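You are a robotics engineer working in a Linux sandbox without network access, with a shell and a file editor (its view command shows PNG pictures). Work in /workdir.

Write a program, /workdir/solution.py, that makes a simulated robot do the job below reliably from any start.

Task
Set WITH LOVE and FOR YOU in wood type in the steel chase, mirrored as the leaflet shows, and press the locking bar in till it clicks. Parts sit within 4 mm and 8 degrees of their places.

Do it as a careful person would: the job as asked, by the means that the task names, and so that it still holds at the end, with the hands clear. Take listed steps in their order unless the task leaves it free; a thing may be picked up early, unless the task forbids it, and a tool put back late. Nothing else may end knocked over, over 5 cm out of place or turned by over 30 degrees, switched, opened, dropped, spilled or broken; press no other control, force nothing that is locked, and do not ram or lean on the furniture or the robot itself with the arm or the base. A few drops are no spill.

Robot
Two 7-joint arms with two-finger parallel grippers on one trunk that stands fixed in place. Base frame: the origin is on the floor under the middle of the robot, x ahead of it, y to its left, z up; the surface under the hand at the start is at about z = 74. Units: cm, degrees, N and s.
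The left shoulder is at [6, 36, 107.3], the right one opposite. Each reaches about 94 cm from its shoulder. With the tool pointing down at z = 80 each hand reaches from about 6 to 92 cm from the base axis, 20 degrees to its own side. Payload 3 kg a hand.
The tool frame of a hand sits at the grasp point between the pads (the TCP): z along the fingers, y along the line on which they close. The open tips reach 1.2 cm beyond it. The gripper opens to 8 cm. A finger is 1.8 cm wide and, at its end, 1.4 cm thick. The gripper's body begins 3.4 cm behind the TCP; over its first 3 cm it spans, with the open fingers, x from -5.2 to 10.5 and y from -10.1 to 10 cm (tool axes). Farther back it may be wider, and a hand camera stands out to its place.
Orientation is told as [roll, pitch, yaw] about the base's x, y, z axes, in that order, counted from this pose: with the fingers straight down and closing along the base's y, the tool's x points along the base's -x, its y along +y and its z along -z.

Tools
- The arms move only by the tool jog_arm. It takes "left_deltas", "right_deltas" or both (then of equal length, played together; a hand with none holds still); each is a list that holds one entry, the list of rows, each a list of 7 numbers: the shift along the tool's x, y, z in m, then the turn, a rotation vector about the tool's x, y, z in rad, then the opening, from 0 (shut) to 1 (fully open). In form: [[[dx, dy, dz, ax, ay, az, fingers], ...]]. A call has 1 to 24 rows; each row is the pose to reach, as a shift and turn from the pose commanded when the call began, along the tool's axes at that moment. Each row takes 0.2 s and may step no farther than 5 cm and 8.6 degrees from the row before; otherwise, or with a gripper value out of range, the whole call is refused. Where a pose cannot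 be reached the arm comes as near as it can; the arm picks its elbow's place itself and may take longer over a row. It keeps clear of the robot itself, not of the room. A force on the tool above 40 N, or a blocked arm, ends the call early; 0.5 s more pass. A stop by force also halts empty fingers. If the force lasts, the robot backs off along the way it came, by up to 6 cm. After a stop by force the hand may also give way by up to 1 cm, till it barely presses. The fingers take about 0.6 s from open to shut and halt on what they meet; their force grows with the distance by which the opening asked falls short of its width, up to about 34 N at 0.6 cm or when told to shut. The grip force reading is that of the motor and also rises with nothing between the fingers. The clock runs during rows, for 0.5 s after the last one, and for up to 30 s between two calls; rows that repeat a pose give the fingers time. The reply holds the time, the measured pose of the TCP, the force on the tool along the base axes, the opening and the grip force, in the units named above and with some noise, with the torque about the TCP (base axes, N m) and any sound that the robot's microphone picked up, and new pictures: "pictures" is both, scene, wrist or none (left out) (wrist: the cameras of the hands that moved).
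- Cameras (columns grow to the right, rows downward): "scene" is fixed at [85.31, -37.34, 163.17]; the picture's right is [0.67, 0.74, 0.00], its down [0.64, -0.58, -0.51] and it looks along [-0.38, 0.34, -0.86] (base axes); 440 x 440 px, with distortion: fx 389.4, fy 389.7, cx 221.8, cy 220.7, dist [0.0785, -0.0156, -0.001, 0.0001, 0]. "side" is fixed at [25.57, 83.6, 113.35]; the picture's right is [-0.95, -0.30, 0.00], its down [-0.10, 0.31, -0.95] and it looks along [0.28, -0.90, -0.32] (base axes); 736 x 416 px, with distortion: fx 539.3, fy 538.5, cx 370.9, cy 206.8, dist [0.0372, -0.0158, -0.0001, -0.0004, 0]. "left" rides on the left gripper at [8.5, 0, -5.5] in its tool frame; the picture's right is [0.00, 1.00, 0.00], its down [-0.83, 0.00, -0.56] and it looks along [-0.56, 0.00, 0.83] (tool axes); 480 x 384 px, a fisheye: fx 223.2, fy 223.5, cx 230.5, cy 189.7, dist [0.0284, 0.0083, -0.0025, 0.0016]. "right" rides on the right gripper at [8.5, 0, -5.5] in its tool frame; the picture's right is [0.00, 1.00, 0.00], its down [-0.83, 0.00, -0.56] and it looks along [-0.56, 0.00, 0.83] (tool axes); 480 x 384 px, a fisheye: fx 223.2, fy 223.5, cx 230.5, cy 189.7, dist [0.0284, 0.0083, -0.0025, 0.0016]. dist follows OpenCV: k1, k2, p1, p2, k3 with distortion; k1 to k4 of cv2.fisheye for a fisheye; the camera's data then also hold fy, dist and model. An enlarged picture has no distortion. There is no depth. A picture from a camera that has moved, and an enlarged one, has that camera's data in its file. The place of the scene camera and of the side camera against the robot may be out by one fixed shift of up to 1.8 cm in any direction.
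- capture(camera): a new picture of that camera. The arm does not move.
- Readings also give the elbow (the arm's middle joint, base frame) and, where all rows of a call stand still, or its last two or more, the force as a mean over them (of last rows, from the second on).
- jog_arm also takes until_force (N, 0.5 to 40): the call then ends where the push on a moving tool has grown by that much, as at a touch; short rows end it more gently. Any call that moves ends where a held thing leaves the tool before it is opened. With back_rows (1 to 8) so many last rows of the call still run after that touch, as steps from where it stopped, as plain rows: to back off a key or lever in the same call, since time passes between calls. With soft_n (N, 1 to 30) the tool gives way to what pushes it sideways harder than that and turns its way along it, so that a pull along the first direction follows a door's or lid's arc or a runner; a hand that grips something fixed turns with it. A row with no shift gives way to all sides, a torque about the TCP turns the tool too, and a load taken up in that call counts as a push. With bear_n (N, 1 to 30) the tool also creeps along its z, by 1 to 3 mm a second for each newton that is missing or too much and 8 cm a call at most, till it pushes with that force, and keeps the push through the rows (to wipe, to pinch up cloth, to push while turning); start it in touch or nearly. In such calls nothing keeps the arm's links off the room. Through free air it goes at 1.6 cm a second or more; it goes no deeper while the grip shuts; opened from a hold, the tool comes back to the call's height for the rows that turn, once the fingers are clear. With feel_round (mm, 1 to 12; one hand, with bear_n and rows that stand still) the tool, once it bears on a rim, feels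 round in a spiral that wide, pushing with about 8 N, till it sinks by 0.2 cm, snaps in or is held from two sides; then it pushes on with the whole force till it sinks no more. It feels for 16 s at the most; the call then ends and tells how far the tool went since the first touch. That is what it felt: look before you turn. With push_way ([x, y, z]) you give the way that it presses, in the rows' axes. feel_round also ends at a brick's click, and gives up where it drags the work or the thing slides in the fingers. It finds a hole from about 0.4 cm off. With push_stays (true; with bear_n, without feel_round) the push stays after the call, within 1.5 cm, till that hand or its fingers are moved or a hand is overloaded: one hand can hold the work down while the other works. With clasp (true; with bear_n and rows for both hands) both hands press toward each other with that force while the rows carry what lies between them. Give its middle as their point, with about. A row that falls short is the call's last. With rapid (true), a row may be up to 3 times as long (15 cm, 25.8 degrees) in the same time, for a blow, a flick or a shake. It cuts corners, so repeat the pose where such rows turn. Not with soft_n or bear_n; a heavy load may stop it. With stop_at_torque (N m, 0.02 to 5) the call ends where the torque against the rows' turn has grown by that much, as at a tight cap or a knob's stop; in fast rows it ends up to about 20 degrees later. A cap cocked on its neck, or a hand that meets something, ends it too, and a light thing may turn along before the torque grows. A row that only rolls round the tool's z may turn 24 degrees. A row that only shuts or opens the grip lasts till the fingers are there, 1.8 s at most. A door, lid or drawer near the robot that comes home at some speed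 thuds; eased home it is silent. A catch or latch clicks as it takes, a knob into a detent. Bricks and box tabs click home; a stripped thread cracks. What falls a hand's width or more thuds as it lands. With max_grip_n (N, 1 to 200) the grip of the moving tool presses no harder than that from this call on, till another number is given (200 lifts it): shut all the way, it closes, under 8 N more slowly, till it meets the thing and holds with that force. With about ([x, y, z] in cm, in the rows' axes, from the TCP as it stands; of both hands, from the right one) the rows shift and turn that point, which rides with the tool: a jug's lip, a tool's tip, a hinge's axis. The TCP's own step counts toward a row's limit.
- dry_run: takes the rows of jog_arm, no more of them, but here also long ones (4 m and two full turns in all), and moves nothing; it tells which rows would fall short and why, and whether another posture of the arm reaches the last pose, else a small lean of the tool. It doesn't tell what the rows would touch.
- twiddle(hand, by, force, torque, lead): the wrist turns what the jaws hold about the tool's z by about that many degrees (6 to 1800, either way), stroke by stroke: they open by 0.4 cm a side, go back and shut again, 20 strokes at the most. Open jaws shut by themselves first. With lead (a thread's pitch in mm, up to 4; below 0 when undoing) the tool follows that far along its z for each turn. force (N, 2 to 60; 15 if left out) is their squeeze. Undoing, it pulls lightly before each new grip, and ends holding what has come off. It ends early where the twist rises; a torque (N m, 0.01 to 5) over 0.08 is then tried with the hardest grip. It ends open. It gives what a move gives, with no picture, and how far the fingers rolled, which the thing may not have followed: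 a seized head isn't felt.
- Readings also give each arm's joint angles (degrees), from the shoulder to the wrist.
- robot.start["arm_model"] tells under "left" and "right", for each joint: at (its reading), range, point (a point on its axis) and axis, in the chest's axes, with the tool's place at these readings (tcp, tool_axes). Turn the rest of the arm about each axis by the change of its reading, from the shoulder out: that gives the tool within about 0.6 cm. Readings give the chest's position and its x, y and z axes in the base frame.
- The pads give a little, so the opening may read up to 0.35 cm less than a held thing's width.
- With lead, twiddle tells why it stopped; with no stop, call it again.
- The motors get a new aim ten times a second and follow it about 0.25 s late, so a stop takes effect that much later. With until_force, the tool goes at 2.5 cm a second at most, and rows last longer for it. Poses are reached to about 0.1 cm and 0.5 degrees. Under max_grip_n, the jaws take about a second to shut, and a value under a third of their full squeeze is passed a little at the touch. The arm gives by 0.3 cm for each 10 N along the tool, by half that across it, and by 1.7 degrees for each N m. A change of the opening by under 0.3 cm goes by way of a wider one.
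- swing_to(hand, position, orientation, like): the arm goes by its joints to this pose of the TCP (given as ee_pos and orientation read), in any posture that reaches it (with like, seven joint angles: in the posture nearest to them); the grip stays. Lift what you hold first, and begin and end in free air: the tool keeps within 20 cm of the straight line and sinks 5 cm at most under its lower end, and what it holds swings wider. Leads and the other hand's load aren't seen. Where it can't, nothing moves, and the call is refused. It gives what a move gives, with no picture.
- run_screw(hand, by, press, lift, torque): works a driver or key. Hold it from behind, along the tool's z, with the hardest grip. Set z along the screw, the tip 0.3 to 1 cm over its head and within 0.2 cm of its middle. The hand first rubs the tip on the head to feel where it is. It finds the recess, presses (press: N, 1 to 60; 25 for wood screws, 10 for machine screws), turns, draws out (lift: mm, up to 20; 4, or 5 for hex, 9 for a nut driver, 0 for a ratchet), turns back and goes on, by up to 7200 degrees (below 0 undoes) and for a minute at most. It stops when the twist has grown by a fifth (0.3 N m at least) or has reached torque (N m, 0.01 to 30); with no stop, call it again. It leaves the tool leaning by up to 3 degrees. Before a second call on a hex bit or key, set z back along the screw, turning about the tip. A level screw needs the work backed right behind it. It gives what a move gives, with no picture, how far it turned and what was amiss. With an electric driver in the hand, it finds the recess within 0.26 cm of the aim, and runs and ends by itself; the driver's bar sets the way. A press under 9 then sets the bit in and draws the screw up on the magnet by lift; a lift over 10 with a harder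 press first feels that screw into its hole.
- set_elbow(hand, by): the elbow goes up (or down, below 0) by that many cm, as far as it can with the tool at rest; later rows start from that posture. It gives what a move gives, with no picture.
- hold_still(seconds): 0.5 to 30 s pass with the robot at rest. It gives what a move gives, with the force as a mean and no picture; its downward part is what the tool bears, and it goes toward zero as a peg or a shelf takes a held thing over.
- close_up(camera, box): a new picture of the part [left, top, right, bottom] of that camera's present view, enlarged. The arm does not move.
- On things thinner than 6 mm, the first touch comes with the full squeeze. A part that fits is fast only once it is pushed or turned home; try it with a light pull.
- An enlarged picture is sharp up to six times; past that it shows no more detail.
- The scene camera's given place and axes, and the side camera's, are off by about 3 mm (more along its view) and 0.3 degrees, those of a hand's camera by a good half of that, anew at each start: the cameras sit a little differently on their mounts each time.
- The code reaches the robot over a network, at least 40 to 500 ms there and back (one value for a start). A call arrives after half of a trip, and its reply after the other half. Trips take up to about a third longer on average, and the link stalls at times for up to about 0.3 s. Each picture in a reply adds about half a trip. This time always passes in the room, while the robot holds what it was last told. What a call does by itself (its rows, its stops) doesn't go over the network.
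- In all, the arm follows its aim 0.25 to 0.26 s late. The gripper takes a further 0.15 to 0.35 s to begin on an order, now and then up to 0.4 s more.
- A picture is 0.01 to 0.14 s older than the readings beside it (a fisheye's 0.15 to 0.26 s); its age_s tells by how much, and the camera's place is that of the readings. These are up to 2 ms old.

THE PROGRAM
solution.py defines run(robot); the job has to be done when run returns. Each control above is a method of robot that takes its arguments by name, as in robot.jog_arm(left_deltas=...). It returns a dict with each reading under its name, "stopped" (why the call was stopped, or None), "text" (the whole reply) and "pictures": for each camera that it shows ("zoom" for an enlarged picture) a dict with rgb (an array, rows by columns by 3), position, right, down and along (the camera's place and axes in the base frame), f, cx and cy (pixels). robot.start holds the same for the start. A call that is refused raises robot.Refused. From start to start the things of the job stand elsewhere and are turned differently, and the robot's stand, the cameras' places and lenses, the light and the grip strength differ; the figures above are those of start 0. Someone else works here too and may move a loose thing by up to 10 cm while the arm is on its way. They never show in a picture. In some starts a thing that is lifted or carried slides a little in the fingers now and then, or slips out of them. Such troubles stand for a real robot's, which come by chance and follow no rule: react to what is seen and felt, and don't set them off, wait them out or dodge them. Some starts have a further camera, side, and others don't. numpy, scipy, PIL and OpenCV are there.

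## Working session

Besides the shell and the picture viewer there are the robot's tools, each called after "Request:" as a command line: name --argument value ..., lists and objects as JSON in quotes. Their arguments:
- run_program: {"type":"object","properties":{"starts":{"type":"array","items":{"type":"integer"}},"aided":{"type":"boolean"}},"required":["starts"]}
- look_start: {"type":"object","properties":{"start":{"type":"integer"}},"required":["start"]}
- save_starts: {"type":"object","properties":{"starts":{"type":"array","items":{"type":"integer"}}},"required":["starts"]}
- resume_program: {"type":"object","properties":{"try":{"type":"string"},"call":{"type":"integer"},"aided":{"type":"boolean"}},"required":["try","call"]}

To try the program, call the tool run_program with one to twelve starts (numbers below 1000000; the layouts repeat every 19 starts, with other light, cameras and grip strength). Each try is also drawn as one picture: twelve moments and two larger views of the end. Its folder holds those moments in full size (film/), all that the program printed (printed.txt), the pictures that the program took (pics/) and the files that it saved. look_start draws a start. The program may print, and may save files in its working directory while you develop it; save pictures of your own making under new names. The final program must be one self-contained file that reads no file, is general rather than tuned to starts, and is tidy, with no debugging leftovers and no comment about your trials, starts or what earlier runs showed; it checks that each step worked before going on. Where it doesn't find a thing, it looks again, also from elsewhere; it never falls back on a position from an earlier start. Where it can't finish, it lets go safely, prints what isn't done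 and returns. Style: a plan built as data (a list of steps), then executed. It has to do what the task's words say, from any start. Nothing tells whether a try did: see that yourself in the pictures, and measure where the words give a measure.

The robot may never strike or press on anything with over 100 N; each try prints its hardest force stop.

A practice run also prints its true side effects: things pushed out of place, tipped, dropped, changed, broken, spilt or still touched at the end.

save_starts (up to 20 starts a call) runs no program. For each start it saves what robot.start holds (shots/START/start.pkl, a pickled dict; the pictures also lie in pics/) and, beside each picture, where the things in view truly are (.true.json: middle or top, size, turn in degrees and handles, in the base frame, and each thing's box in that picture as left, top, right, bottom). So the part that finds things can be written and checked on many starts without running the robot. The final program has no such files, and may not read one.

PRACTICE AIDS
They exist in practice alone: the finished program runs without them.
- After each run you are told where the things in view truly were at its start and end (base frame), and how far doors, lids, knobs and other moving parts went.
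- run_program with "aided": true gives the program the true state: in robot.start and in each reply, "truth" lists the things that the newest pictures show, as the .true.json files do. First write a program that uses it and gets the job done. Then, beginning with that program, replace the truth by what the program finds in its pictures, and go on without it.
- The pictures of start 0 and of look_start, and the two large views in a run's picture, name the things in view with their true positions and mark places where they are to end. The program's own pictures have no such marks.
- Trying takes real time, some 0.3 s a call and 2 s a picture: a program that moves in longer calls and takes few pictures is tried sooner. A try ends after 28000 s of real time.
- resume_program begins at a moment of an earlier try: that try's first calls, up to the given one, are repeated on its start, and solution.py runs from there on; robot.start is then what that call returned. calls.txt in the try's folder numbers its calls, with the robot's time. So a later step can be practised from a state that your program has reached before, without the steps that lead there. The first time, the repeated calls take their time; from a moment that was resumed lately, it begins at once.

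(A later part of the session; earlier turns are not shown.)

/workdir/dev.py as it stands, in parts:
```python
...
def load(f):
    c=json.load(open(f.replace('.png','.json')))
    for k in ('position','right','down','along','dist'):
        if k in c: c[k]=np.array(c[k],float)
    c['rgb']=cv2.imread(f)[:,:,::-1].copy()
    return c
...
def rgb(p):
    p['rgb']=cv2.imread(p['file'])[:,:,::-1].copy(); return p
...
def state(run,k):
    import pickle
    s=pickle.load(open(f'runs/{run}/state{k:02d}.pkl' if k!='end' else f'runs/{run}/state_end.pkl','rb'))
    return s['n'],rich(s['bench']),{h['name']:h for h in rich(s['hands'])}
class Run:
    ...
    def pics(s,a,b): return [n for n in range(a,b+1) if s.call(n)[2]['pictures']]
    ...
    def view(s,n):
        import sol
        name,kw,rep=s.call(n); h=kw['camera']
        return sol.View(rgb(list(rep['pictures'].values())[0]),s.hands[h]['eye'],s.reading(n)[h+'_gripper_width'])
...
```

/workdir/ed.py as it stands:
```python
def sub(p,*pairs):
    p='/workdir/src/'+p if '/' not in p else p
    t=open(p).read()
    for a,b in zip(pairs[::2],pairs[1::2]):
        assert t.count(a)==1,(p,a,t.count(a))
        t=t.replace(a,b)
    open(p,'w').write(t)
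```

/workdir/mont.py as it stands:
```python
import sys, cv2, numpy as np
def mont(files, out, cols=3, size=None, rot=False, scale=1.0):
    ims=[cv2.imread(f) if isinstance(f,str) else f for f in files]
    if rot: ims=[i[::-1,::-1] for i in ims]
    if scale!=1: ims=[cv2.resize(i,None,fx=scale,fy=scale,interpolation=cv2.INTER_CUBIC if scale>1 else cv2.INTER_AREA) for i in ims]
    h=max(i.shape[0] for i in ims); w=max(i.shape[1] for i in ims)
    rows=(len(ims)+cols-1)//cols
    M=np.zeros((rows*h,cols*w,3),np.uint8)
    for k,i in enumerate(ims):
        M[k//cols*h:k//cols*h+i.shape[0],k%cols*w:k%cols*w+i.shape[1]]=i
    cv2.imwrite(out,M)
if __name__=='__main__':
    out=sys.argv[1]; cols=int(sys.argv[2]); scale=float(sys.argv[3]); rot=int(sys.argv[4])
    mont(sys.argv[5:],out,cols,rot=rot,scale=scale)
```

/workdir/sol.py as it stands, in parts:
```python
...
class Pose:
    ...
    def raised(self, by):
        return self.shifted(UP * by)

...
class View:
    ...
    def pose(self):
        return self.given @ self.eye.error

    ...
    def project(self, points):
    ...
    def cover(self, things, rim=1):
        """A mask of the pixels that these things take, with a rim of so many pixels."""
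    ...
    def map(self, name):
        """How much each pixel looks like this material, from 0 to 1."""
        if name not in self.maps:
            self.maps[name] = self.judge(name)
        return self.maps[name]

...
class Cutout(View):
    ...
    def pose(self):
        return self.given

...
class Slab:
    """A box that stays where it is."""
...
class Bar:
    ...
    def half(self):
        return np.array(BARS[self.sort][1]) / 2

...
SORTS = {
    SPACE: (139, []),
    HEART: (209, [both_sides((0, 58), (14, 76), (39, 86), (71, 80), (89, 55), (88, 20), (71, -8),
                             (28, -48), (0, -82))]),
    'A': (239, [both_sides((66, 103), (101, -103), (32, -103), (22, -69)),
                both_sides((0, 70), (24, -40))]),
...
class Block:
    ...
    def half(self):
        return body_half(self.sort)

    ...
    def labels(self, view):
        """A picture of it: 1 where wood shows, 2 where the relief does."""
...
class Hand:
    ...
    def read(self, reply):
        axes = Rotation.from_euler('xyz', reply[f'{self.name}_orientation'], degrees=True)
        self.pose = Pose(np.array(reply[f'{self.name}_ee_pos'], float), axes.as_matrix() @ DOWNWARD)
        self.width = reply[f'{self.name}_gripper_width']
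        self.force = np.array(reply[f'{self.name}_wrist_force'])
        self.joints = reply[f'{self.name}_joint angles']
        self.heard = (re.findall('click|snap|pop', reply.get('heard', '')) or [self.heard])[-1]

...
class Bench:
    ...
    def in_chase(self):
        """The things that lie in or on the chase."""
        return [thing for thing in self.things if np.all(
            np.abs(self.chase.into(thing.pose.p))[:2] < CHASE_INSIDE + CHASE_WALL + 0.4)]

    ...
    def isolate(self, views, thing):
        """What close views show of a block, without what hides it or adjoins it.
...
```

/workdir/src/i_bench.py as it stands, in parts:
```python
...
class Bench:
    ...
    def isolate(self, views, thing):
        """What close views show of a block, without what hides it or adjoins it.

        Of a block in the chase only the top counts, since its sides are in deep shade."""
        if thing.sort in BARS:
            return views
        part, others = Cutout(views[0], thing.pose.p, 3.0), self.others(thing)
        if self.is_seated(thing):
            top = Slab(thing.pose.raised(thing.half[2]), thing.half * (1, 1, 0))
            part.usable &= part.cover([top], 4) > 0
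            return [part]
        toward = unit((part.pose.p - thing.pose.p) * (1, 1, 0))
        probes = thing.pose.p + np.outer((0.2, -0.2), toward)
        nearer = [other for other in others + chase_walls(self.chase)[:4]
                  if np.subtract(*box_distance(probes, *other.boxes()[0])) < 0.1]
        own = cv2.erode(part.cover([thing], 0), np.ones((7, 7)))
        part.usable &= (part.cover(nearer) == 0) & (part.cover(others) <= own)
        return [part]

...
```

```bash
cd /workdir && cat dbg.py dev.py mock.py t43.py w/opt.py build.py
```

```text
# ---- development wrapper
import pickle as _pk, time as _tm, traceback as _tb, base64 as _b64, zlib as _zl
np.set_printoptions(precision=2, suppress=True, linewidth=200)
_S = dict(n=0, t=0.0, rec=[], log=None, setter=None, depth=0)
def LOG(*a):
    if _S['log'] is None: _S['log'] = open('log.txt', 'w')
    print(f"[{_S['n']:4d} {_S['t']:6.1f}]" + ' ' * _S['depth'], *a, file=_S['log'], flush=True)
def _plain(o):
    if isinstance(o, Hand): return {'__c': 'HandState', **{k: _plain(v) for k, v in o.__dict__.items() if k in ('aim', 'opening', 'load', 'eye', 'name')}}
    if isinstance(o, (Pose, Slab, Bar, Block, Bench, Eye)): return {'__c': type(o).__name__, **{k: _plain(v) for k, v in o.__dict__.items()}}
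    if isinstance(o, (list, tuple)): return type(o)(_plain(v) for v in o)
    return o
def _rich(o):
    if isinstance(o, dict) and '__c' in o:
        d = {k: _rich(v) for k, v in o.items() if k != '__c'}
        if o['__c'] == 'HandState': return d
        x = object.__new__(globals()[o['__c']]); x.__dict__.update(d); return x
    if isinstance(o, (list, tuple)): return type(o)(_rich(v) for v in o)
    return o
def _d(o):
    if isinstance(o, (Block, Bar)):
        R = o.pose.R
        return f"{o.sort}@{o.pose.p} tilt{np.degrees(np.arccos(np.clip(R[2,2],-1,1))):.0f} yaw{heading(R[:,0]):.1f}" + (' riv' + ','.join(r.sort + f'({r.pose.R[:,2]@R[:,2]:.0f})' for r in o.rivals) if getattr(o, 'rivals', 0) else '')
    if isinstance(o, Slab): return f'slab@{o.pose.p} {o.half} x{o.pose.R[:,0]}'
    if isinstance(o, Pose): return f'{o.p} yaw{heading(o.R[:,1])-90:.1f} lean{np.degrees(np.arcsin(o.R[2,0])):.1f} roll{np.degrees(np.arcsin(o.R[2,1])):.1f}'
    if isinstance(o, Hand): return o.name
    if isinstance(o, Step): return o.sort
    if isinstance(o, Carry): return f'{o.hand.name} {_d(o.thing)} take {_d(o.take)} open{o.opening:.1f} leave {_d(o.leave)}'
    if isinstance(o, (list, tuple)): return '[' + '; '.join(map(_d, o[:6])) + ']'
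    if isinstance(o, (View,)): return 'view'
    return str(o)[:60]
class _Proxy:
    def __init__(s, r): s.r = r; s.start = r.start; s.Refused = r.Refused
    def __getattr__(s, name):
        def call(**kw):
            _S['n'] += 1
            rep = getattr(s.r, name)(**kw)
            _S['t'] = rep.get('t', _S['t'])
            _S['rec'].append((name, kw, {**rep, 'pictures': {k: {a: b for a, b in v.items() if a != 'rgb'} for k, v in rep.get('pictures', {}).items()}}))
            snd = [l for l in rep['text'].split('\n') if any(w in l.lower() for w in ('sound', 'click', 'thud', 'heard'))]
            if snd: LOG('SOUND', snd)
            if name == 'jog_arm' and (rep['stopped'] or len(kw) > 1):
                h = 'left' if 'left_deltas' in kw else 'right'
                LOG('  jog', {k: v for k, v in kw.items() if 'deltas' not in k}, np.array(rep[h + '_ee_pos']), np.array(rep[h + '_orientation']), 'F', np.array(rep[h + '_wrist_force']), 'w', rep[h + '_gripper_width'], (rep['stopped'] or '')[:90])
            if name == 'dry_run' and 'fall short' in rep['text']: LOG('  dry', rep['text'][:200].replace('\n', ' '))
            return rep
        return call
def _wrap(cls, name, after=None):
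    f = getattr(cls, name)
    def g(self, *a, **k):
        LOG('>', name, *map(_d, a)); _S['depth'] += 1
        try: r = f(self, *a, **k)
        except Trouble as e: _S['depth'] -= 1; LOG('!', name, e); raise
        _S['depth'] -= 1
        if after: after(self, r, *a)
        return r
    setattr(cls, name, g)
def _things(self, *a):
    for t in self.bench.things + self.bench.lumps:
        if t not in _S.get('seen', []): LOG('    ', _d(t))
    _S['seen'] = self.bench.things + self.bench.lumps
def _save(name):
    s = _S['setter']; _pk.dump(dict(n=_S['n'], bench=_plain(s.bench), hands=_plain(s.hands)), open(name, 'wb'))
_mis = {}
for _c in (Block, Bar):
    def _m(self, views, _f=_c.misfit):
        r = _f(self, views); _mis['last'] = r; _mis.setdefault('all', []).append(round(float(r), 2)); return r
    _c.misfit = _m
_wrap(Looker, 'find_fixtures', lambda s, r: LOG('chase', _d(s.bench.chase), 'leaflet', _d(s.bench.leaflet)))
_wrap(Looker, 'measure_chase', lambda s, r: LOG('chase', s.bench.chase.p, heading(s.bench.chase.R[:, 0]), [(h.eye.error.p, np.degrees(to_rotvec(h.eye.error.R))) for h in s.hands]))
_wrap(Looker, 'survey', lambda s, r: (LOG('mat', s.bench.chase.into(s.bench.mat.pose.p), s.bench.mat.half, 'table', s.bench.chase.into(s.bench.table.pose.p), s.bench.table.half), _things(s)))
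def _fc(views, chase, things, reaches, calibrate=False, _f=fit_chase):
    r = _f(views, chase, things, reaches, calibrate)
    if _S['setter'].bench.mat: LOG('chase fit', len(views), r[0].p, round(heading(r[0].R[:, 0]), 2), round(r[1], 3))
    return r
fit_chase = _fc
def _insp(self, _f=Looker.inspect_form):
    was = [(t, t.pose) for t in self.bench.in_chase()]; _mis['all'] = []
    if was: LOG('> inspect')
    _f(self); C = self.bench.chase
    if was: LOG('inspect', '; '.join(f"{t.sort[:2]} " + (f"{(t.pose.p - p.p)[0]:.2f},{(t.pose.p - p.p)[1]:.2f} {wrap(heading(t.pose.R[:,0]) - heading(p.R[:,0])):.0f}" if t in self.bench.things else 'GONE') for t, p in was), 'mf', _mis['all'])
Looker.inspect_form = _insp
_wrap(Looker, 'study', lambda s, r, t: LOG('=', _d(r), f"mf {_mis.get('last',9):.2f}"))
_wrap(Looker, 'confirm', lambda s, r, h, t: LOG('=', r, _d(t), 'in chase', s.bench.chase.into(t.pose.p), f"mf {_mis.get('last',9):.2f}"))
def _lih(self, hand, _f=Looker.look_in_hand):
    a = hand.load.pose; _mis['all'] = []
    try: _f(self, hand)
    finally: LOG('in hand: moved', hand.load.pose.p - a.p, np.degrees(to_rotvec(hand.load.pose.R @ a.R.T)), 'w', hand.width, 'mf', _mis['all'][0], _mis['last'])
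Looker.look_in_hand = _lih
for _n in ('draw_out', 'pick', 'stage', 'put_down', 'clear_hands'): _wrap(Typesetter, _n)
def _wig(self, carry, *a, _f=Typesetter.wiggle, **k):
    LOG('wiggle from', round(self.height(carry), 2), 'at', self.bench.chase.R.T @ (carry.hand.held().pose.p - carry.target.p))
    r = _f(self, carry, *a, **k); LOG('wiggle ->', r, self.bench.chase.R.T @ (carry.hand.held().pose.p - carry.target.p)); return r
Typesetter.wiggle = _wig
def _carry_out(self, step, _f=Typesetter.carry_out):
    k = [s is step for s in PLAN].index(True); _S['k'] = k
    if k >= STOP_STEP: self.setbacks += [step] * 9; raise Trouble('dev stop')
    if step not in self.setbacks: _save(f'state{k:02d}.pkl')
    LOG('==== STEP', k, step.sort, np.round([step.x, step.y], 2))
    try: return _f(self, step)
    except Trouble as e: LOG('!!', e); raise
Typesetter.carry_out = _carry_out
def _bring(self, step, carry, aside, _f=Typesetter.bring_over):
    _f(self, step, carry, aside)
    at = DROPS.pop(_S['k'], None)
    if at:
        h = carry.hand; h.move(self.over(carry, *at)); LOG('TEST DROP', at)
        h.opening = 5; h.jog_still(1); h.jog_still(2); h.aim = h.aim.raised(3); h.jog_still(1); h.opening = 0; h.jog_still(1); h.jog_still(2)
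Typesetter.bring_over = _bring
STOP_STEP, RESUME_STATE, DROPS, FILM = 99, None, {}, ()
def _film(name):
    f = getattr(Hand, name)
    def g(self, *a, **k):
        r = f(self, *a, **k)
        if _S.get('k') in FILM and _S.get('film') and not _S.get('in_film'):
            self.robot.hold_still(seconds=0.5); self.capture(); LOG('FILM', name, self.pose.p, self.width, self.force)
        return r
    setattr(Hand, name, g)
for _n in ('feel', 'set_opening', 'move'): _film(_n)
def _sb(self, *a, _f=Typesetter.set_block):
    _S['film'] = True
    try: _f(self, *a)
    finally: _S['film'] = False
Typesetter.set_block = _sb
def _init(self, robot, _f=Typesetter.__init__):
    _f(self, robot); _S['setter'] = self
    if RESUME_STATE:
        st = _pk.loads(_zl.decompress(_b64.b64decode(RESUME_STATE))); self.bench = _rich(st['bench']); _S['n'] = st['n']
        for h, d in zip(self.hands, _rich(st['hands'])): h.__dict__.update(d)
        skip = [1]; self.chase_in_doubt = False
        self.take_stock = lambda: skip.pop() if skip else Typesetter.take_stock(self)
Typesetter.__init__ = _init
_run = run
def run(robot):
    t0 = _tm.process_time()
    try: _run(_Proxy(robot))
    except Exception: LOG(_tb.format_exc()); print(_tb.format_exc()[-700:])
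    LOG('cpu', _tm.process_time() - t0)
    _pk.dump(({**robot.start, 'pictures': {k: {a: b for a, b in v.items() if a != 'rgb'} for k, v in robot.start['pictures'].items()}}, _S['rec']), open('rec.pkl', 'wb'))
    if _S['setter'] and _S['setter'].bench: _save('state_end.pkl')
import json, cv2, numpy as np, glob, sys
sys.path.insert(0,'src')
from explib import proj, rpy, tool
from mont import mont
def load(f):
    c=json.load(open(f.replace('.png','.json')))
    for k in ('position','right','down','along','dist'):
        if k in c: c[k]=np.array(c[k],float)
    c['rgb']=cv2.imread(f)[:,:,::-1].copy()
    return c
def rect(c,x0,x1,y0,y1,z,s):
    # picture as seen from robot: up=+x, left=+y
    X,Y=np.meshgrid(np.arange(x1,x0,-1/s),np.arange(y1,y0,-1/s),indexing='ij')
    uv=proj(c,np.stack([X.ravel(),Y.ravel(),np.full(X.size,z)],1)).reshape(X.shape+(2,)).astype(np.float32)
    return cv2.remap(c['rgb'],uv[...,0],uv[...,1],cv2.INTER_LINEAR)
def ray(c,u,v):
    d=c['right']*(u-c['cx'])/c['f']+c['down']*(v-c['cy'])/c.get('fy',c['f'])+c['along']; return d/np.linalg.norm(d)
def tri(obs):
    A=np.zeros((3,3));b=np.zeros(3)
    for c,u,v in obs:
        d=ray(c,u,v); M=np.eye(3)-np.outer(d,d); A+=M; b+=M@c['position']
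    return np.linalg.solve(A,b)
def survey(s,run='008'):
    import pickle
    d=f'runs/{run}_start{s}'; C,log=pickle.load(open(d+'/log.pkl','rb'))
    fs=sorted(f for f in glob.glob(d+'/pics/*.png') if '/000_' not in f)
    assert len(fs)==len(log)
    return C,[(t,h,f) for (t,h),f in zip(log,fs)]
def truth(s):
    things={}
    for f in glob.glob(f'shots/{s%19}/pics/*.true.json'):
        for t in json.load(open(f))['things']: things[(t['name'],tuple(t['centre']))]=t
    return list(things.values())
def eyes_of(s):
    import pickle, sol
    d=pickle.load(open(f'shots/{s%19}/start.pkl','rb'))
    return {h:sol.Eye(sol.Pose(np.array(d[h+'_ee_pos']),rpy(*d[h+'_orientation'])).inverse()@sol.camera_pose(d['pictures'][h])) for h in ('left','right')}
def views_of(s,pin=False):
    import sol
    C,L=survey(s); E=eyes_of(s)
    V=[]
    for t,h,f in L:
        v=sol.View(load(f),E[h],8.0); v.tag=t; v.hand=h; v.file=f; V.append(v)
    ch=sol.spot_chase(V[0],76.1)
    for h in E: E[h].tint=sol.mat_colour([v for v in V if v.hand==h and v.tag=='S1f'][0],ch)
    CV=[v for v in V if v.tag[0]=='C']
    ch,q=sol.fit_chase(CV,ch,(0.8,0.6),False)
    ch,q=sol.fit_chase(CV,ch,(0.6,0.5,0.3,0.2,0.12,0.1,0.1),True,*([1e-3] if pin else []))
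    return V,ch,q,E

def overlay(v,pose,edges,mat,reach=0.15,k=2):
    import sol
    im=cv2.resize(v.rgb[:,:,::-1],None,fx=k,fy=k,interpolation=cv2.INTER_CUBIC)
    P,A,g=sol.probe(v,mat,pose,edges,reach)
    for p,a,d in zip(P,A,g):
        u=(v.project(p)+.5)*k-.5; w=(v.project(p+a*d)+.5)*k-.5
        cv2.circle(im,tuple(np.round(u).astype(int)),1,(0,255,0),-1); cv2.circle(im,tuple(np.round(w).astype(int)),1,(0,0,255),-1)
    return im
def cached(s):
    import pickle,os,sol
    C,L=survey(s); E=eyes_of(s); f=f'w/cal{s}.pkl'
    if not os.path.exists(f):
        V,ch,q,E=views_of(s,True); pickle.dump((ch.p,ch.R,{h:(e.error.p,e.error.R,e.tint) for h,e in E.items()}),open(f,'wb'))
    p,R,cal=pickle.load(open(f,'rb')); V=[]
    for h,(a,b,t) in cal.items(): E[h].error=sol.Pose(a,b); E[h].tint=t
    for t,h,f in L:
        v=sol.View(load(f),E[h],8.0); v.tag=t; v.hand=h; v.file=f; V.append(v)
    return V,sol.Pose(p,R),E

def recorded(run):
    """start, list of (name, kwargs, reply) with picture files attached; call n is rec[n-1-offset]"""
    import pickle
    st,rec=pickle.load(open(f'runs/{run}/rec.pkl','rb'))
    fs=sorted((f for f in glob.glob(f'runs/{run}/pics/*.png') if '/000_' not in f),key=lambda f:int(f.split('/')[-1].split('_')[0]))
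    ps=[p for r in rec for p in r[2]['pictures'].values()]
    for p,f in zip(ps[::-1],fs[::-1]): p['file']=f
    for k,p in st['pictures'].items(): p['rgb']=np.zeros((384,480,3),np.uint8)
    return st,rec
def rgb(p):
    p['rgb']=cv2.imread(p['file'])[:,:,::-1].copy(); return p
def rich(o):
    import sol
    if isinstance(o, dict) and '__c' in o:
        d = {k: rich(v) for k, v in o.items() if k != '__c'}
        if o['__c'] == 'HandState': return d
        x = object.__new__(getattr(sol,o['__c'])); x.__dict__.update(d); return x
    if isinstance(o, (list, tuple)): return type(o)(rich(v) for v in o)
    return o
def state(run,k):
    import pickle
    s=pickle.load(open(f'runs/{run}/state{k:02d}.pkl' if k!='end' else f'runs/{run}/state_end.pkl','rb'))
    return s['n'],rich(s['bench']),{h['name']:h for h in rich(s['hands'])}
class Run:
    def __init__(s,run,k='end'):
        s.st,s.rec=recorded(run); n,s.bench,s.hands=state(run,k); s.off=state(run,'end')[0]-len(s.rec)
    def call(s,n): return s.rec[n-1-s.off]
    def pics(s,a,b): return [n for n in range(a,b+1) if s.call(n)[2]['pictures']]
    def reading(s,n):
        while 'left_ee_pos' not in s.call(n)[2]: n-=1
        return s.call(n)[2]
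    def file(s,n): return list(s.call(n)[2]['pictures'].values())[0]['file']
    def view(s,n):
        import sol
        name,kw,rep=s.call(n); h=kw['camera']
        return sol.View(rgb(list(rep['pictures'].values())[0]),s.hands[h]['eye'],s.reading(n)[h+'_gripper_width'])
def draw(v,things,k=1):
    im=cv2.resize(v.rgb[:,:,::-1],None,fx=k,fy=k,interpolation=cv2.INTER_CUBIC)
    import sol,itertools
    for t in things:
        for pose,half in t.boxes():
            C=pose.out(sol.box_corners(half))
            if v.pose.into(C)[:,2].min()<1: continue
            for i,j in itertools.combinations(range(8),2):
                if bin(i^j).count('1')==1:
                    U=(v.project(np.linspace(C[i],C[j],12))+.5)*k-.5
                    cv2.polylines(im,[np.round(U.clip(-3000,3000)*16).astype(np.int32)],False,(0,255,0),1,cv2.LINE_AA,4)
    return im
"""control-flow test with a kinematic fake robot; perception is stubbed"""
import sys,time,pickle,copy
import dev, solution as sol
sys.modules['sol']=sol
from solution import *
from solution import _Proxy,_S,_d
class Fake:
    class Refused(Exception): pass
    def __init__(s,st): s.start=st; s.rep={k:v for k,v in st.items() if k!='pictures'}; s.t=0; s.T=None; s.rng=np.random.default_rng(1); s.p_drop=0
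    def out(s,stopped=None,**k): return {**s.rep,'t':s.t,'stopped':stopped,'text':'','pictures':{},**k}
    def dry_run(s,**k): return {'text':'every row is in reach'}
    def swing_to(s,hand,position,orientation,like): s.rep[hand+'_ee_pos']=position; s.rep[hand+'_orientation']=orientation; return s.out()
    def jog_arm(s,until_force=None,bear_n=None,**k):
        (key,rows),=k.items(); h=key[:-7]; hand=getattr(s.T,h); rows=np.array(rows[0]); assert len(rows)<=24
        prev=np.zeros(6)
        for r in rows:
            assert np.linalg.norm(r[:3]-prev[:3])<=0.05 and angle_between(from_rotvec(r[3:6]),from_rotvec(prev[3:6]))<=8.6,(r,prev); prev=r
        p=hand.aim@Pose(rows[-1,:3]*100,from_rotvec(rows[-1,3:6])); stop=None; s.t+=0.2*len(rows)+0.7
        if until_force and hand.load:
            t=replace(hand.load,pose=p@hand.load.pose); low=t.pose.out(box_corners(t.half))[:,2].min(); f=float(s.T.bench.floor(t.pose.p))
            if low<f: p=p.raised(f-low); stop='touch'
        w=rows[-1,6]*8
        if hand.load: w=max(w,hand.width) if s.rng.random()>s.p_drop else 0; 
        elif w==0: w=s.want
        if hand.load and w==0: s.lost=hand.origin,hand.load
        s.rep.update({h+'_ee_pos':p.p,h+'_orientation':Rotation.from_matrix(p.R@DOWNWARD.T).as_euler('xyz',degrees=True),h+'_gripper_width':w,h+'_wrist_force':[0,0,0]})
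        return s.out(stop,**({'heard':'snap'} if bear_n and bear_n>20 else {}))
def go(run,p_drop=0):
    st=dev.recorded(run)[0]; F=Fake(st); F.p_drop=p_drop; F.lost=None
    T=Typesetter(_Proxy(F)); F.T=T; T.bench=b=dev.state(run,0)[1]
    T.measure_chase=lambda:None
    def survey():
        if F.lost: b.things.append(replace(F.lost[1],pose=F.lost[0])); F.lost=None
    T.survey=survey
    def study(t):
        R=least_turn(nearest_axis(t.pose.R,UP),UP)@t.pose.R; t.pose=Pose(np.r_[t.pose.p[:2],b.floor(t.pose.p)+np.abs(R[2])@t.half],R); t.rivals=(); return [t]
    T.study=study; T.confirm=lambda h,t:True; T.look_in_hand=lambda h:None; T.close_views=lambda h,t:[]; T.measure=lambda t,v:True
    sol.FILM=(); sol.DROPS={}; sol.shows_chase=lambda *a:True; Hand.capture=lambda s:None
    pick=T.pick
    def p(c): F.want=KNOB_WIDTH if c.thing.sort==LOCKING_BAR else 2*np.abs(c.load.R[1])@c.thing.half; return pick(c)
    T.pick=p; over=[0,0]; mv=Hand.move; tr=T.travel
    def travel(h,g):
        def move(*r): over[0]+=bool(T.passes_over_type(h,list(r))); over[1]+=len(r)>1; return mv(h,*r)
        h.move=move
        try: tr(h,g)
        finally: del h.move
    T.travel=travel
    t=time.time(); T.work(); T.leave_off(); print(run,[s.sort for s in T.open_steps()],'sim',round(F.t),'cpu',round(time.time()-t),'over type, detours',over)
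import os; os.makedirs('w/mock',exist_ok=True)
_o=open
sol.open=lambda f,m='r':_o('w/mock/'+f,m)
for a in sys.argv[1:]:
    r,_,p=a.partition(':'); go(r,float(p or 0))
"""replay: checks after setting, and the inspection before locking"""
from dev import *
import re,os
from sol import *
np.set_printoptions(precision=2, suppress=True, linewidth=220)
def one(B,t,v):
    was=t.pose; ok=B.measure(t,[v]); mf=t.misfit(B.isolate([v],t)); d=t.pose.p-was.p
    return ok,mf,d[0],d[1],wrap(heading(t.pose.R[:,0])-heading(was.R[:,0])+90)%180-90
for run in sys.argv[1:]:
    log=open(f'runs/{run}/log.txt').read(); rows=[]; R=Run(run,0); k=0
    for m in re.finditer(r'==== STEP (\d+)|\[ *(\d+) [^\n]*> confirm \w+ (\w+)@\[([^\]]*)\] tilt(\d+) yaw(\S+)',log):
        if m[1]: k=int(m[1]); continue
        R.bench=B=state(run,k)[1]; p=np.array(m[4].split(),float)
        if m[3]!=PLAN[k].sort or np.linalg.norm((B.chase.into(p)-(PLAN[k].x,PLAN[k].y,0))[:2])>0.6 or int(m[5])>3: continue
        t=Block(m[3],Pose(p,turn('z',float(m[6])))); B.things=[x for x in B.things if np.linalg.norm(x.pose.p-p)>0.6]+[t]
        rows.append((t.sort,*one(B,t,R.view(int(m[2])+1))))
    n1=len(rows)
    if os.path.exists(f'runs/{run}/state19.pkl'):
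        n,B,_=state(run,19); e=int(re.search(r'STEP 19.*?\[ *(\d+) [^\n]*\] inspect sp',log,re.S)[1])
        for c in R.pics(n+1,e):
            v=R.view(c); t=min((x for x in B.in_chase() if x.sort in SORTS),key=lambda x:np.linalg.norm(v.project(x.pose.p)-v.size/2))
            rows.append((t.sort+'*',*one(B,t,v)))
    A=np.array([r[1:] for r in rows],float)
    print(run,len(rows),'mf',np.percentile(A[:,1],[50,90,100]),'|',*[f'{r[0]}:{r[1]:d},{r[2]:.2f},{r[3]:.1f},{r[4]:.1f},{r[5]:.0f}' for i,r in enumerate(rows) if r[2]>0.13 or abs(r[5])>3.5 or abs(r[4])>0.3 or abs(r[3])>(0.25 if i<n1 or r[0][0] in 'hFRYU' else 1.2)])
STOP_STEP=99
import sys,glob
parts=sorted(glob.glob('/workdir/src/[a-z]*_*.py'))
txt=''.join(open(p).read() for p in parts)
open('/workdir/sol.py','w').write(txt)
extra=''.join('\n\n'+open(f).read() for f in sys.argv[1:] if f!='final')
if sys.argv[1:]: open('/workdir/solution.py','w').write(txt+extra)
```

```bash
cd /workdir && export OMP_NUM_THREADS=1 && python3 build.py && ls runs | tail -30 && time python3 t43.py 016_start23 016_start20 016_start11 016_start21
```

```text
010_start0
010_start2
010_start3
011_start0
011_start2
011_start3
012_start0
012_start3
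012_start6
012_start9
013_start0
013_start3
013_start6
013_start9
014_start0
014_start3
014_start6
014_start9
015_start28
015_start38
015_start4
015_start5
016_start10
016_start11
016_start20
016_start21
016_start23
016_start24
016_start26
016_start27
016_start23 36 mf [0.1  0.15 0.24] | E:1,0.14,0.0,-0.2,-0 I*:0,0.24,0.0,0.0,0 F*:1,0.18,0.0,0.0,0 R*:1,0.14,-0.0,0.0,-0 space*:0,0.22,0.0,0.0,0 U*:1,0.15,0.1,-0.1,-1
016_start20 36 mf [0.1  0.14 0.26] | I*:0,0.26,0.0,0.0,0 F*:1,0.15,0.0,0.0,-0 O*:1,0.14,0.0,-0.0,-0 H*:1,0.14,-0.0,-0.0,-0 space*:1,0.13,-0.0,0.0,-0 space*:1,0.20,-0.2,0.1,0 V*:1,0.14,0.5,-0.0,0 O*:1,0.14,-0.0,-0.2,-0
016_start11 36 mf [0.1  0.13 0.47] | I*:0,0.47,0.0,0.0,0 F*:1,0.16,0.0,0.0,-0 space*:1,0.20,-0.0,-0.0,0 Y*:1,0.13,0.0,-0.2,-0
016_start21 36 mf [0.1  0.14 0.35] | I*:0,0.35,0.0,0.0,0 F*:1,0.18,0.0,0.0,0 O*:1,0.14,0.0,-0.1,0 space*:1,0.17,-0.1,-0.1,0 Y*:1,0.15,0.0,-0.1,-0 O*:1,0.13,0.6,-0.0,-1 O*:1,0.13,-0.0,-0.1,1
real	0m22.951s
user	0m19.915s
sys	0m4.609s
```

```bash
cd /workdir && export OMP_NUM_THREADS=1 && cat > t44.py <<'E'
from dev import *
import re,os
from sol import *
ims=[]
for run in sys.argv[1:]:
    log=open(f'runs/{run}/log.txt').read(); R=Run(run,0)
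    n,B,_=state(run,19); R.bench=B; e=int(re.search(r'STEP 19.*?\[ *(\d+) [^\n]*\] inspect sp',log,re.S)[1])
    row=[]
    for c in R.pics(n+1,e):
        v=R.view(c); t=min((x for x in B.in_chase() if x.sort in SORTS),key=lambda x:np.linalg.norm(v.project(x.pose.p)-v.size/2))
        if t.sort in ('I','F','space'):
            part=B.isolate([v],t)[0]
            lab=t.labels(part); wood=part.map('wood')>0.5
            a=part.rgb[:,:,::-1].copy(); b=a.copy()
            b[(wood&(lab!=1))&part.usable]=(0,0,255); b[(~wood&(lab==1))&part.usable]=(255,0,0); b[~part.usable]//=3
            row.append(np.vstack([a,b]))
    ims.append(np.hstack(row[:4]))
cv2.imwrite('w/a.png',cv2.resize(np.vstack([np.hstack(ims[:2]),np.hstack(ims[2:])]),None,fx=1.2,fy=1.2))
E
python3 t44.py 016_start23 016_start20 016_start11 016_start21
```

```text
(no output)
```

View /workdir/w/a.png

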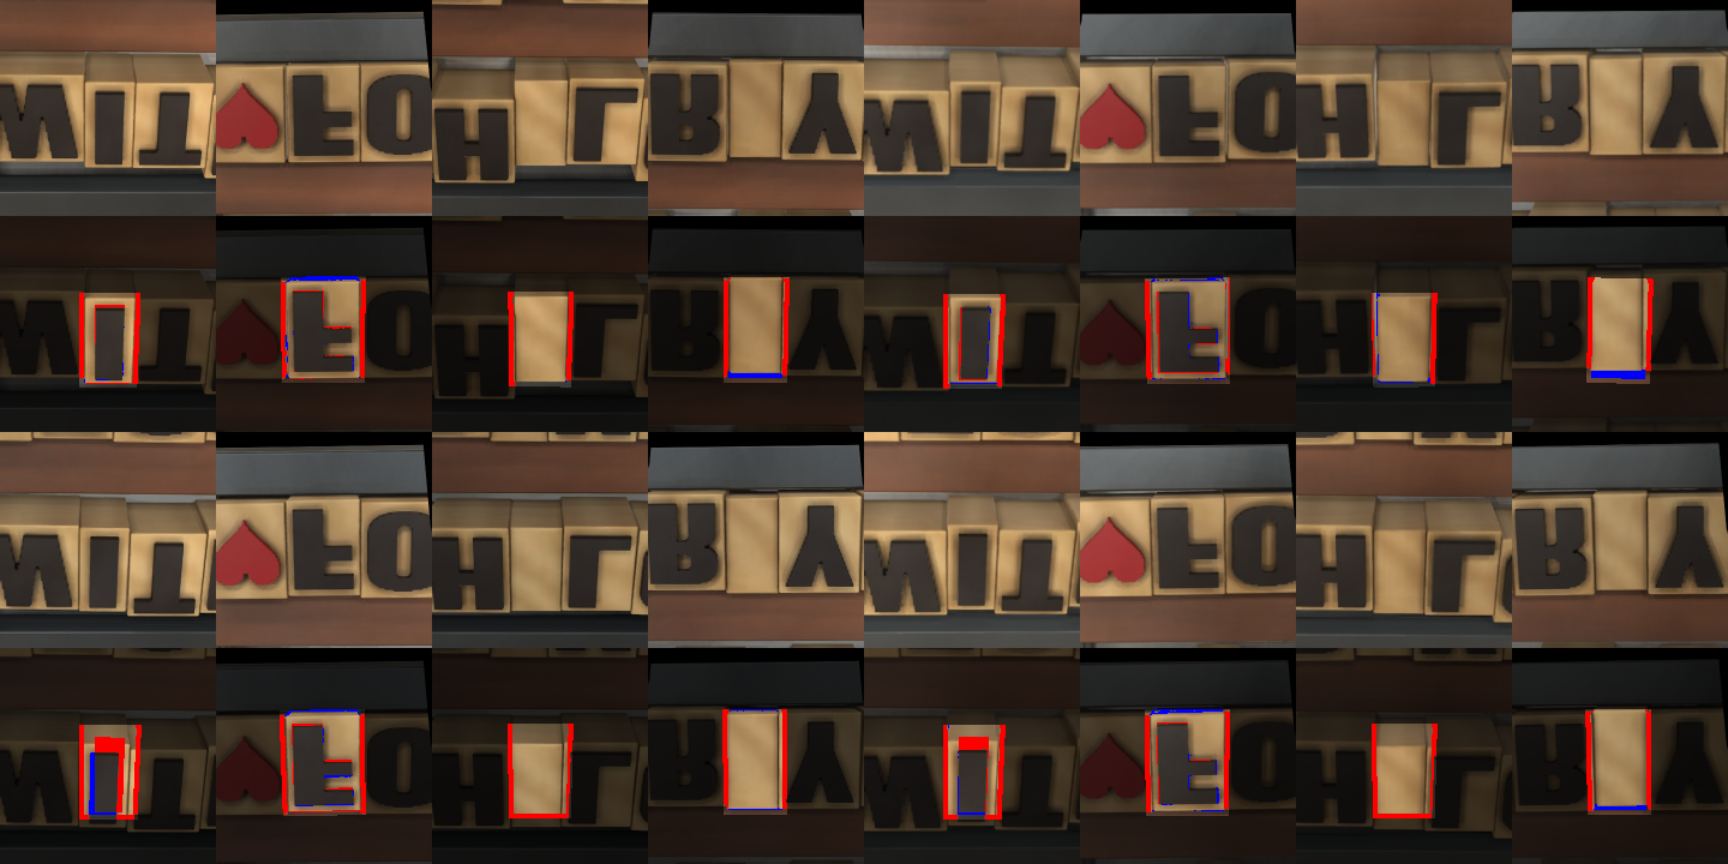

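```bash
cd /workdir && export OMP_NUM_THREADS=1 && python3 - <<'E'
from ed import sub
sub('i_bench.py',"""            top = Slab(thing.pose.raised(thing.half[2]), thing.half * (1, 1, 0))
            part.usable &= part.cover([top], 4) > 0
""","""            top = Slab(thing.pose.raised(thing.half[2]), thing.half * (1, 1.15, 0))
            part.usable &= part.cover([top], 0) > 0
""")
E
python3 build.py && (python3 t43.py 016_start23 016_start20 016_start11 016_start21 016_start10 016_start24 & python3 t43.py 016_start26 016_start27 015_start28 015_start38 014_start0 014_start6; wait)
```

```text
016_start26 14 mf [0.04 0.06 0.07] |
016_start27 14 mf [0.04 0.05 0.06] |
015_start28 36 mf [0.04 0.07 0.09] |
015_start38 36 mf [0.04 0.07 0.08] | U*:1,0.08,0.0,-0.3,-0
014_start0 16 mf [0.03 0.05 0.05] |
014_start6 18 mf [0.03 0.05 0.06] |
016_start23 36 mf [0.04 0.08 0.08] |
016_start20 36 mf [0.05 0.07 0.08] |
016_start11 36 mf [0.04 0.06 0.07] |
016_start21 36 mf [0.04 0.07 0.08] |
016_start10 16 mf [0.04 0.05 0.06] |
016_start24 9 mf [0.04 0.05 0.06] |
```

```bash
cd /workdir && export OMP_NUM_THREADS=1 && cat t41.py; python3 t41.py 'runs/016*' | cut -c1-220; grep -n '!!' runs/016_start24/log.txt | head; cat lg lq
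```

```text
from dev import *
import pickle
np.set_printoptions(precision=0, suppress=True, linewidth=200)
for d in sorted(glob.glob(sys.argv[1])):
    st,rec=pickle.load(open(d+'/rec.pkl','rb')); J=[];sw=[];parks=[];oor=[]
    for n,(name,kw,rep) in enumerate(rec,1):
        if name=='swing_to': sw.append(np.array(rep[kw['hand']+'_joint angles']))
        if name=='jog_arm':
            h='left' if 'left_deltas' in kw else 'right'; j=rep[h+'_joint angles']; J.append(j)
            if rep[h+'_ee_pos'][2]>102 and abs(rep[h+'_ee_pos'][1])>50: parks.append(abs(j[2]))
            if 'out of reach' in rep['text']: oor.append((n,h[0],np.array(rep[h+'_ee_pos']),np.array(j)))
    J=np.abs(np.array(J)); print(d[5:],'j3>45,75:',(J[:,2]>45).mean().round(2),(J[:,2]>75).mean().round(2),'park j3',np.percentile(parks,[10,50,90]),len(parks),'swings',len(sw),*sw[:1],*oor[:1])
016_start10 j3>45,75: 0.31 0.16 park j3 [ 5. 22. 59.] 114 swings 17 [-12. -35. -16. 157. -11.  57. -19.]
016_start11 j3>45,75: 0.05 0.01 park j3 [ 1. 13. 42.] 18 swings 1 [-12. -34. -16. 157. -11.  57. -19.]
016_start20 j3>45,75: 0.12 0.06 park j3 [ 3. 16. 41.] 60 swings 9 [-15. -34. -12. 157.  -8.  57. -20.]
016_start21 j3>45,75: 0.21 0.13 park j3 [ 5. 38. 53.] 38 swings 7 [  2. -37. -28. 156. -19.  60. -12.] (419, 'r', array([ 32., -24.,  81.]), array([  89.,   -6.,  -75.,  174.,  -35.,    9., -109.]))
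016_start23 j3>45,75: 0.17 0.06 park j3 [ 3. 16. 51.] 39 swings 3 [-11. -35. -16. 156. -11.  58. -19.]
016_start24 j3>45,75: 0.21 0.12 park j3 [ 3. 19. 57.] 26 swings 3 [-13. -34. -14. 156.  -9.  58. -20.] (692, 'l', array([58., -7., 82.]), array([164., -96., -91.,  93., -96.,  90., -13.]))
016_start26 j3>45,75: 0.24 0.12 park j3 [ 3. 24. 61.] 86 swings 13 [-11. -34. -16. 156. -10.  58. -19.]
016_start27 j3>45,75: 0.16 0.03 park j3 [  2.  16. 122.] 115 swings 23 [-12. -35. -15. 157. -10.  57. -19.]
170:[ 441  577.1] !! the V has slid in the fingers
211:[ 541  711.1] !! the E slipped out of the fingers
256:[ 692  921.2] !! the left arm does not reach where it was sent
#!/bin/bash
# lg RUN FROM_PATTERN [N]
grep -v ' dry ' runs/$1/log.txt | grep -v 'W@\[ *[0-9.]* *-[56][0-9]' | sed -n "/$2/,\$p" | sed 's/stopped in row \([0-9]*\) ([a-z]* hand): the force on the tool changed by as much as was asked.*/STOP\1/; s/until_force/uf/; s/  */ /g' | sed -E "s/^\[ ?([0-9]+) [0-9.]+\]/\1/; s/ roll-?0\.[0-9]//g; s/ lean-?0\.[0-9]//g; s/ tilt0//g" | cut -c1-${4:-170} | head -${3:-40}
#!/bin/bash
# lq RUN FROM_CALL TO_CALL [width]: condensed log between two calls
python3 - "$@" <<'P'
import sys,re
run,a,b=sys.argv[1],int(sys.argv[2]),int(sys.argv[3]); w=int(sys.argv[4]) if len(sys.argv)>4 else 130
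for l in open(f'runs/{run}/log.txt'):
    m=re.match(r'\[ *(\d+) +[\d.]+\] *(.*)',l)
    if not m or not a<=int(m[1])<=b: continue
    t=m[2]
    if re.match(r'(dry |> confirm|! |mat |> clear|> inspect|chase fit|> stage|wiggle ->)',t) or t.startswith('jog') and 'stopped' not in t: continue
    t=re.sub(r'stopped in row (\d+).*',r'STOP\1',t); t=re.sub(r' +',' ',t); t=re.sub(r' (roll|lean)-?0\.\d| tilt0| in chase \[.*?\]|\{.until_force.: ','',t); t=re.sub(r'(\.\d)\d',r'\1',t); t=re.sub(r'(yaw-?\d+)\.\d',r'\1',t)
    print(m[1],t[:w])
P
```

```bash
cd /workdir && ./lq 016_start24 640 760 150 | head -70; cat > t45.py <<'E'
from dev import *
import pickle
np.set_printoptions(precision=0, suppress=True, linewidth=200)
st,rec=pickle.load(open(f'runs/{sys.argv[1]}/rec.pkl','rb')); a,b=map(int,sys.argv[2:4]); last=None
for n,(name,kw,rep) in enumerate(rec,1):
    if a<=n<=b and name in('jog_arm','swing_to'):
        h=kw.get('hand') or ('left' if 'left_deltas' in kw else 'right'); j=np.array(rep[h+'_joint angles'])
        if last is None or np.abs(j-last).max()>8: print(n,name[:3],h[0],np.array(rep[h+'_ee_pos']),np.array(rep[h+'_orientation']),j)
        last=j
E
python3 t45.py 016_start24 640 700
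```

```text
644 = [heart@[52.8 28.0 75.9] yaw-71] mf 0.0
646 > pick right heart@[ 58.1 -35.9 75.0] yaw32 take [ 58.1 -35.9 75.5] yaw-57 open3.7 leave [ 58.7 -27.5 76.4] yaw-200
648 = True heart@[ 58.2 -35.9 75.0] yaw31 mf 0.0
657 > put_down right [ 58.7 -27.5 75.9] yaw-110
661 jog 2.5} [ 58.7 -27.6 76.4] [ 0. -0.1 160. ] F [-0.4 -0.3 0.9] w 2.0 STOP12
666 > study heart@[ 58.7 -27.6 75.9] yaw-110
678 = [heart@[ 58.8 -27.7 75.9] yaw-104] mf 0.1
680 > pick left heart@[52.8 28.0 75.9] yaw-71 take [52.7 28.1 77.5] yaw-71 open4.1 leave [60.2 -7.6 77.8] yaw-90
682 = True heart@[52.8 27.9 75.9] yaw-70 mf 0.0
692 !! the left arm does not reach where it was sent
692 > put_down left [51.2 -9.5 75.9] yaw-89
693 > put_down left [51.2 -9.5 75.9] yaw-109
695 > put_down left [51.2 -9.5 75.9] yaw-69
697 > put_down left [51.2 -9.5 75.9] yaw-129
699 > put_down left [51.2 -9.5 75.9] yaw-29
701 > put_down left [51.2 -9.5 75.9] yaw-169
702 > put_down left [51.2 -9.5 75.9] yaw-1
706 jog 3.0} [51.0 -9.3 77.5] [-0.2 0. -1.2] F [ 0.1 -0.8 0.8] w 2.4 STOP19
712 cpu 48.01104384
640 jog l [50. 29. 83.] [  0.  -0. -12.] [ 40.  13. -28. 148.  16.  21. -14.]
643 jog l [52. 25. 83.] [ 0.  0. 73.] [ 58.  20. -40. 141.  30.  26.  65.]
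645 jog l [ 37.  52. 103.] [0. 0. 0.] [ 30. -54. -52. 153. -42.  72.   7.]
647 jog r [ 58. -36.  82.] [ -0.   0. -58.] [ 17.  23. -15. 132.  13.  26.  49.]
657 jog r [ 58. -36.  82.] [ -0.  -0. -59.] [ 17.  23. -16. 132.  14.  26.  49.]
658 jog r [ 59. -30.  82.] [  0.  -0. 103.] [-11.  24.  16. 130. -14.  27. -86.]
659 jog r [ 59. -28.  82.] [  0.  -0. 160.] [ -19.   27.   26.  129.  -24.   29. -134.]
668 jog r [ 62. -27.  83.] [   0.   -0. -178.] [ -23.   30.   31.  123.  -27.   34. -155.]
671 jog r [ 59. -31.  83.] [-0.  0. 97.] [-11.  22.  16. 130. -13.  28. -82.]
674 jog r [ 56. -28.  83.] [ 0. -0. 11.] [  7.  18.   2. 137.  -1.  25.  -1.]
677 jog r [ 58. -25.  83.] [  0.   0. -74.] [ 26.  22. -13. 131.  10.  28.  79.]
679 jog r [ 37. -52. 103.] [-0.  0.  0.] [  6. -38. -33. 156. -23.  60.  -9.]
681 jog l [53. 28. 84.] [  0.   0. -71.] [ 118.  -38. -114.  138.  -58.   41.  -22.]
691 jog l [53. 28. 84.] [ -0.  -0. -70.] [ 118.  -38. -114.  138.  -58.   41.  -21.]
692 jog l [58. -7. 82.] [  0.  -0. -90.] [164. -96. -91.  93. -96.  90. -13.]
694 jog l [51. -9. 82.] [   0.    0. -110.] [164. -99. -89. 101. -98.  92. -25.]
696 jog l [51. -9. 82.] [  0.  -0. -70.] [164. -99. -89. 101. -98.  92.  14.]
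698 jog l [51. -9. 82.] [   0.   -0. -129.] [164. -96. -91. 100. -96.  90. -45.]
700 jog l [51. -9. 83.] [ -0.  -0. -30.] [164. -99. -89. 101. -98.  92.  54.]
```

```bash
cd /workdir && grep -n '!!\|chase fit\|] *chase \[' runs/016_start27/log.txt | cut -c1-170 | head -40; grep -n '!!' runs/016_start{10,20,21,23,26,11}/log.txt | cut -c1-150
```

```text
2:[   5    8.0] chase [52.5  -9.75 76.1 ] yaw0.0 lean0.0 roll0.0 leaflet slab@[ 83.19 -11.14  84.01] [16.  22.5  8. ] x[0.5  0.   0.87]
7:[  44   68.5] chase [53.37 -9.51 76.11] -0.020470410501407982 [(array([-0.21, -0.05, -0.09]), array([-0.11, -0.15, -0.04])), (array([ 0.18,  0.22, -0.04]), array([ 0.  
160:[ 564  854.5] !! the fingers met something on the way to the O
333:[1033 1581.0] !! the V has slid in the fingers
408:[1224 1867.0] !! the F slipped out of the fingers
486:[1418 2152.8] !! the space is not where it was
489:[1452 2194.1]  chase fit 10 [53.38 -9.53 76.11] 0.03 0.014
490:[1452 2194.1] chase [53.37 -9.51 76.11] -0.020470410501407982 [(array([-0.21, -0.05, -0.09]), array([-0.11, -0.15, -0.04])), (array([ 0.18,  0.22, -0.04]), array([ 0.
505:[1536 2311.8] !! no space was found
521:[1604 2404.1] !! the fingers did not get hold of the space
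546:[1697 2587.9] !! the O is not where it was
572:[1784 2716.5] !! the fingers met something on the way to the O
600:[1874 2846.2] !! the fingers met something on the way to the F
629:[1964 2979.1] !! the V is not where it was
645:[2007 3039.4] !! the fingers met something on the way to the F
659:[2050 3101.2] !! the fingers met something on the way to the F
673:[2094 3163.0] !! the fingers met something on the way to the F
687:[2138 3228.1] !! the fingers met something on the way to the F
runs/016_start10/log.txt:229:[ 616  927.2] !! the F slipped out of the fingers
runs/016_start10/log.txt:308:[ 789 1179.4] !! the fingers met something on the way to the R
runs/016_start10/log.txt:349:[ 931 1393.7] !! the R has slid in the fingers
runs/016_start10/log.txt:392:[1059 1570.8] !! the space does not sit in its place
runs/016_start10/log.txt:446:[1246 1847.2] !! the O is not where it was
runs/016_start10/log.txt:475:[1429 2098.5] !! no O was found
runs/016_start10/log.txt:498:[1548 2256.6] !! no O was found
runs/016_start10/log.txt:519:[1668 2422.3] !! no O was found
runs/016_start10/log.txt:538:[1741 2508.8] !! the O is not where it was
runs/016_start10/log.txt:559:[1860 2663.4] !! no O was found
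runs/016_start10/log.txt:580:[1980 2818.8] !! no O was found
runs/016_start20/log.txt:61:[ 180  227.2] !! the W slipped out of the fingers
runs/016_start20/log.txt:188:[ 464  627.7] !! the V slipped out of the fingers
runs/016_start20/log.txt:338:[ 812 1122.9] !! the Y slipped out of the fingers
runs/016_start20/log.txt:419:[1024 1401.1] !! the locking bar has slid in the fingers
runs/016_start20/log.txt:435:[1103 1471.4] !! a block has come out of its place
runs/016_start20/log.txt:449:[1192 1548.5] !! the locking bar has slid in the fingers
runs/016_start20/log.txt:461:[1271 1617.1] !! a block has come out of its place
runs/016_start20/log.txt:475:[1359 1693.1] !! the locking bar has slid in the fingers
runs/016_start21/log.txt:165:[ 419  553.7] !! the right arm does not reach where it was sent
runs/016_start21/log.txt:244:[ 597  793.6] !! the F slipped out of the fingers
runs/016_start23/log.txt:179:[ 457  716.9] !! the V slipped out of the fingers
runs/016_start23/log.txt:284:[ 733 1155.3] !! the F slipped out of the fingers
runs/016_start23/log.txt:364:[ 950 1488.7] !! the space does not sit in its place
runs/016_start26/log.txt:206:[ 664  951.2] !! the V has slid in the fingers
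runs/016_start26/log.txt:317:[ 940 1351.1] !! the O slipped out of the fingers
runs/016_start26/log.txt:412:[1203 1716.6] !! the Y slipped out of the fingers
runs/016_start26/log.txt:432:[1276 1802.9] !! the O slipped out of the fingers
runs/016_start26/log.txt:468:[1452 2049.6] !! no Y was found
runs/016_start26/log.txt:477:[1516 2131.1] !! no Y was found
runs/016_start26/log.txt:486:[1578 2203.3] !! no Y was found
runs/016_start26/log.txt:495:[1640 2275.8] !! no Y was found
runs/016_start26/log.txt:504:[1704 2354.4] !! no Y was found
```

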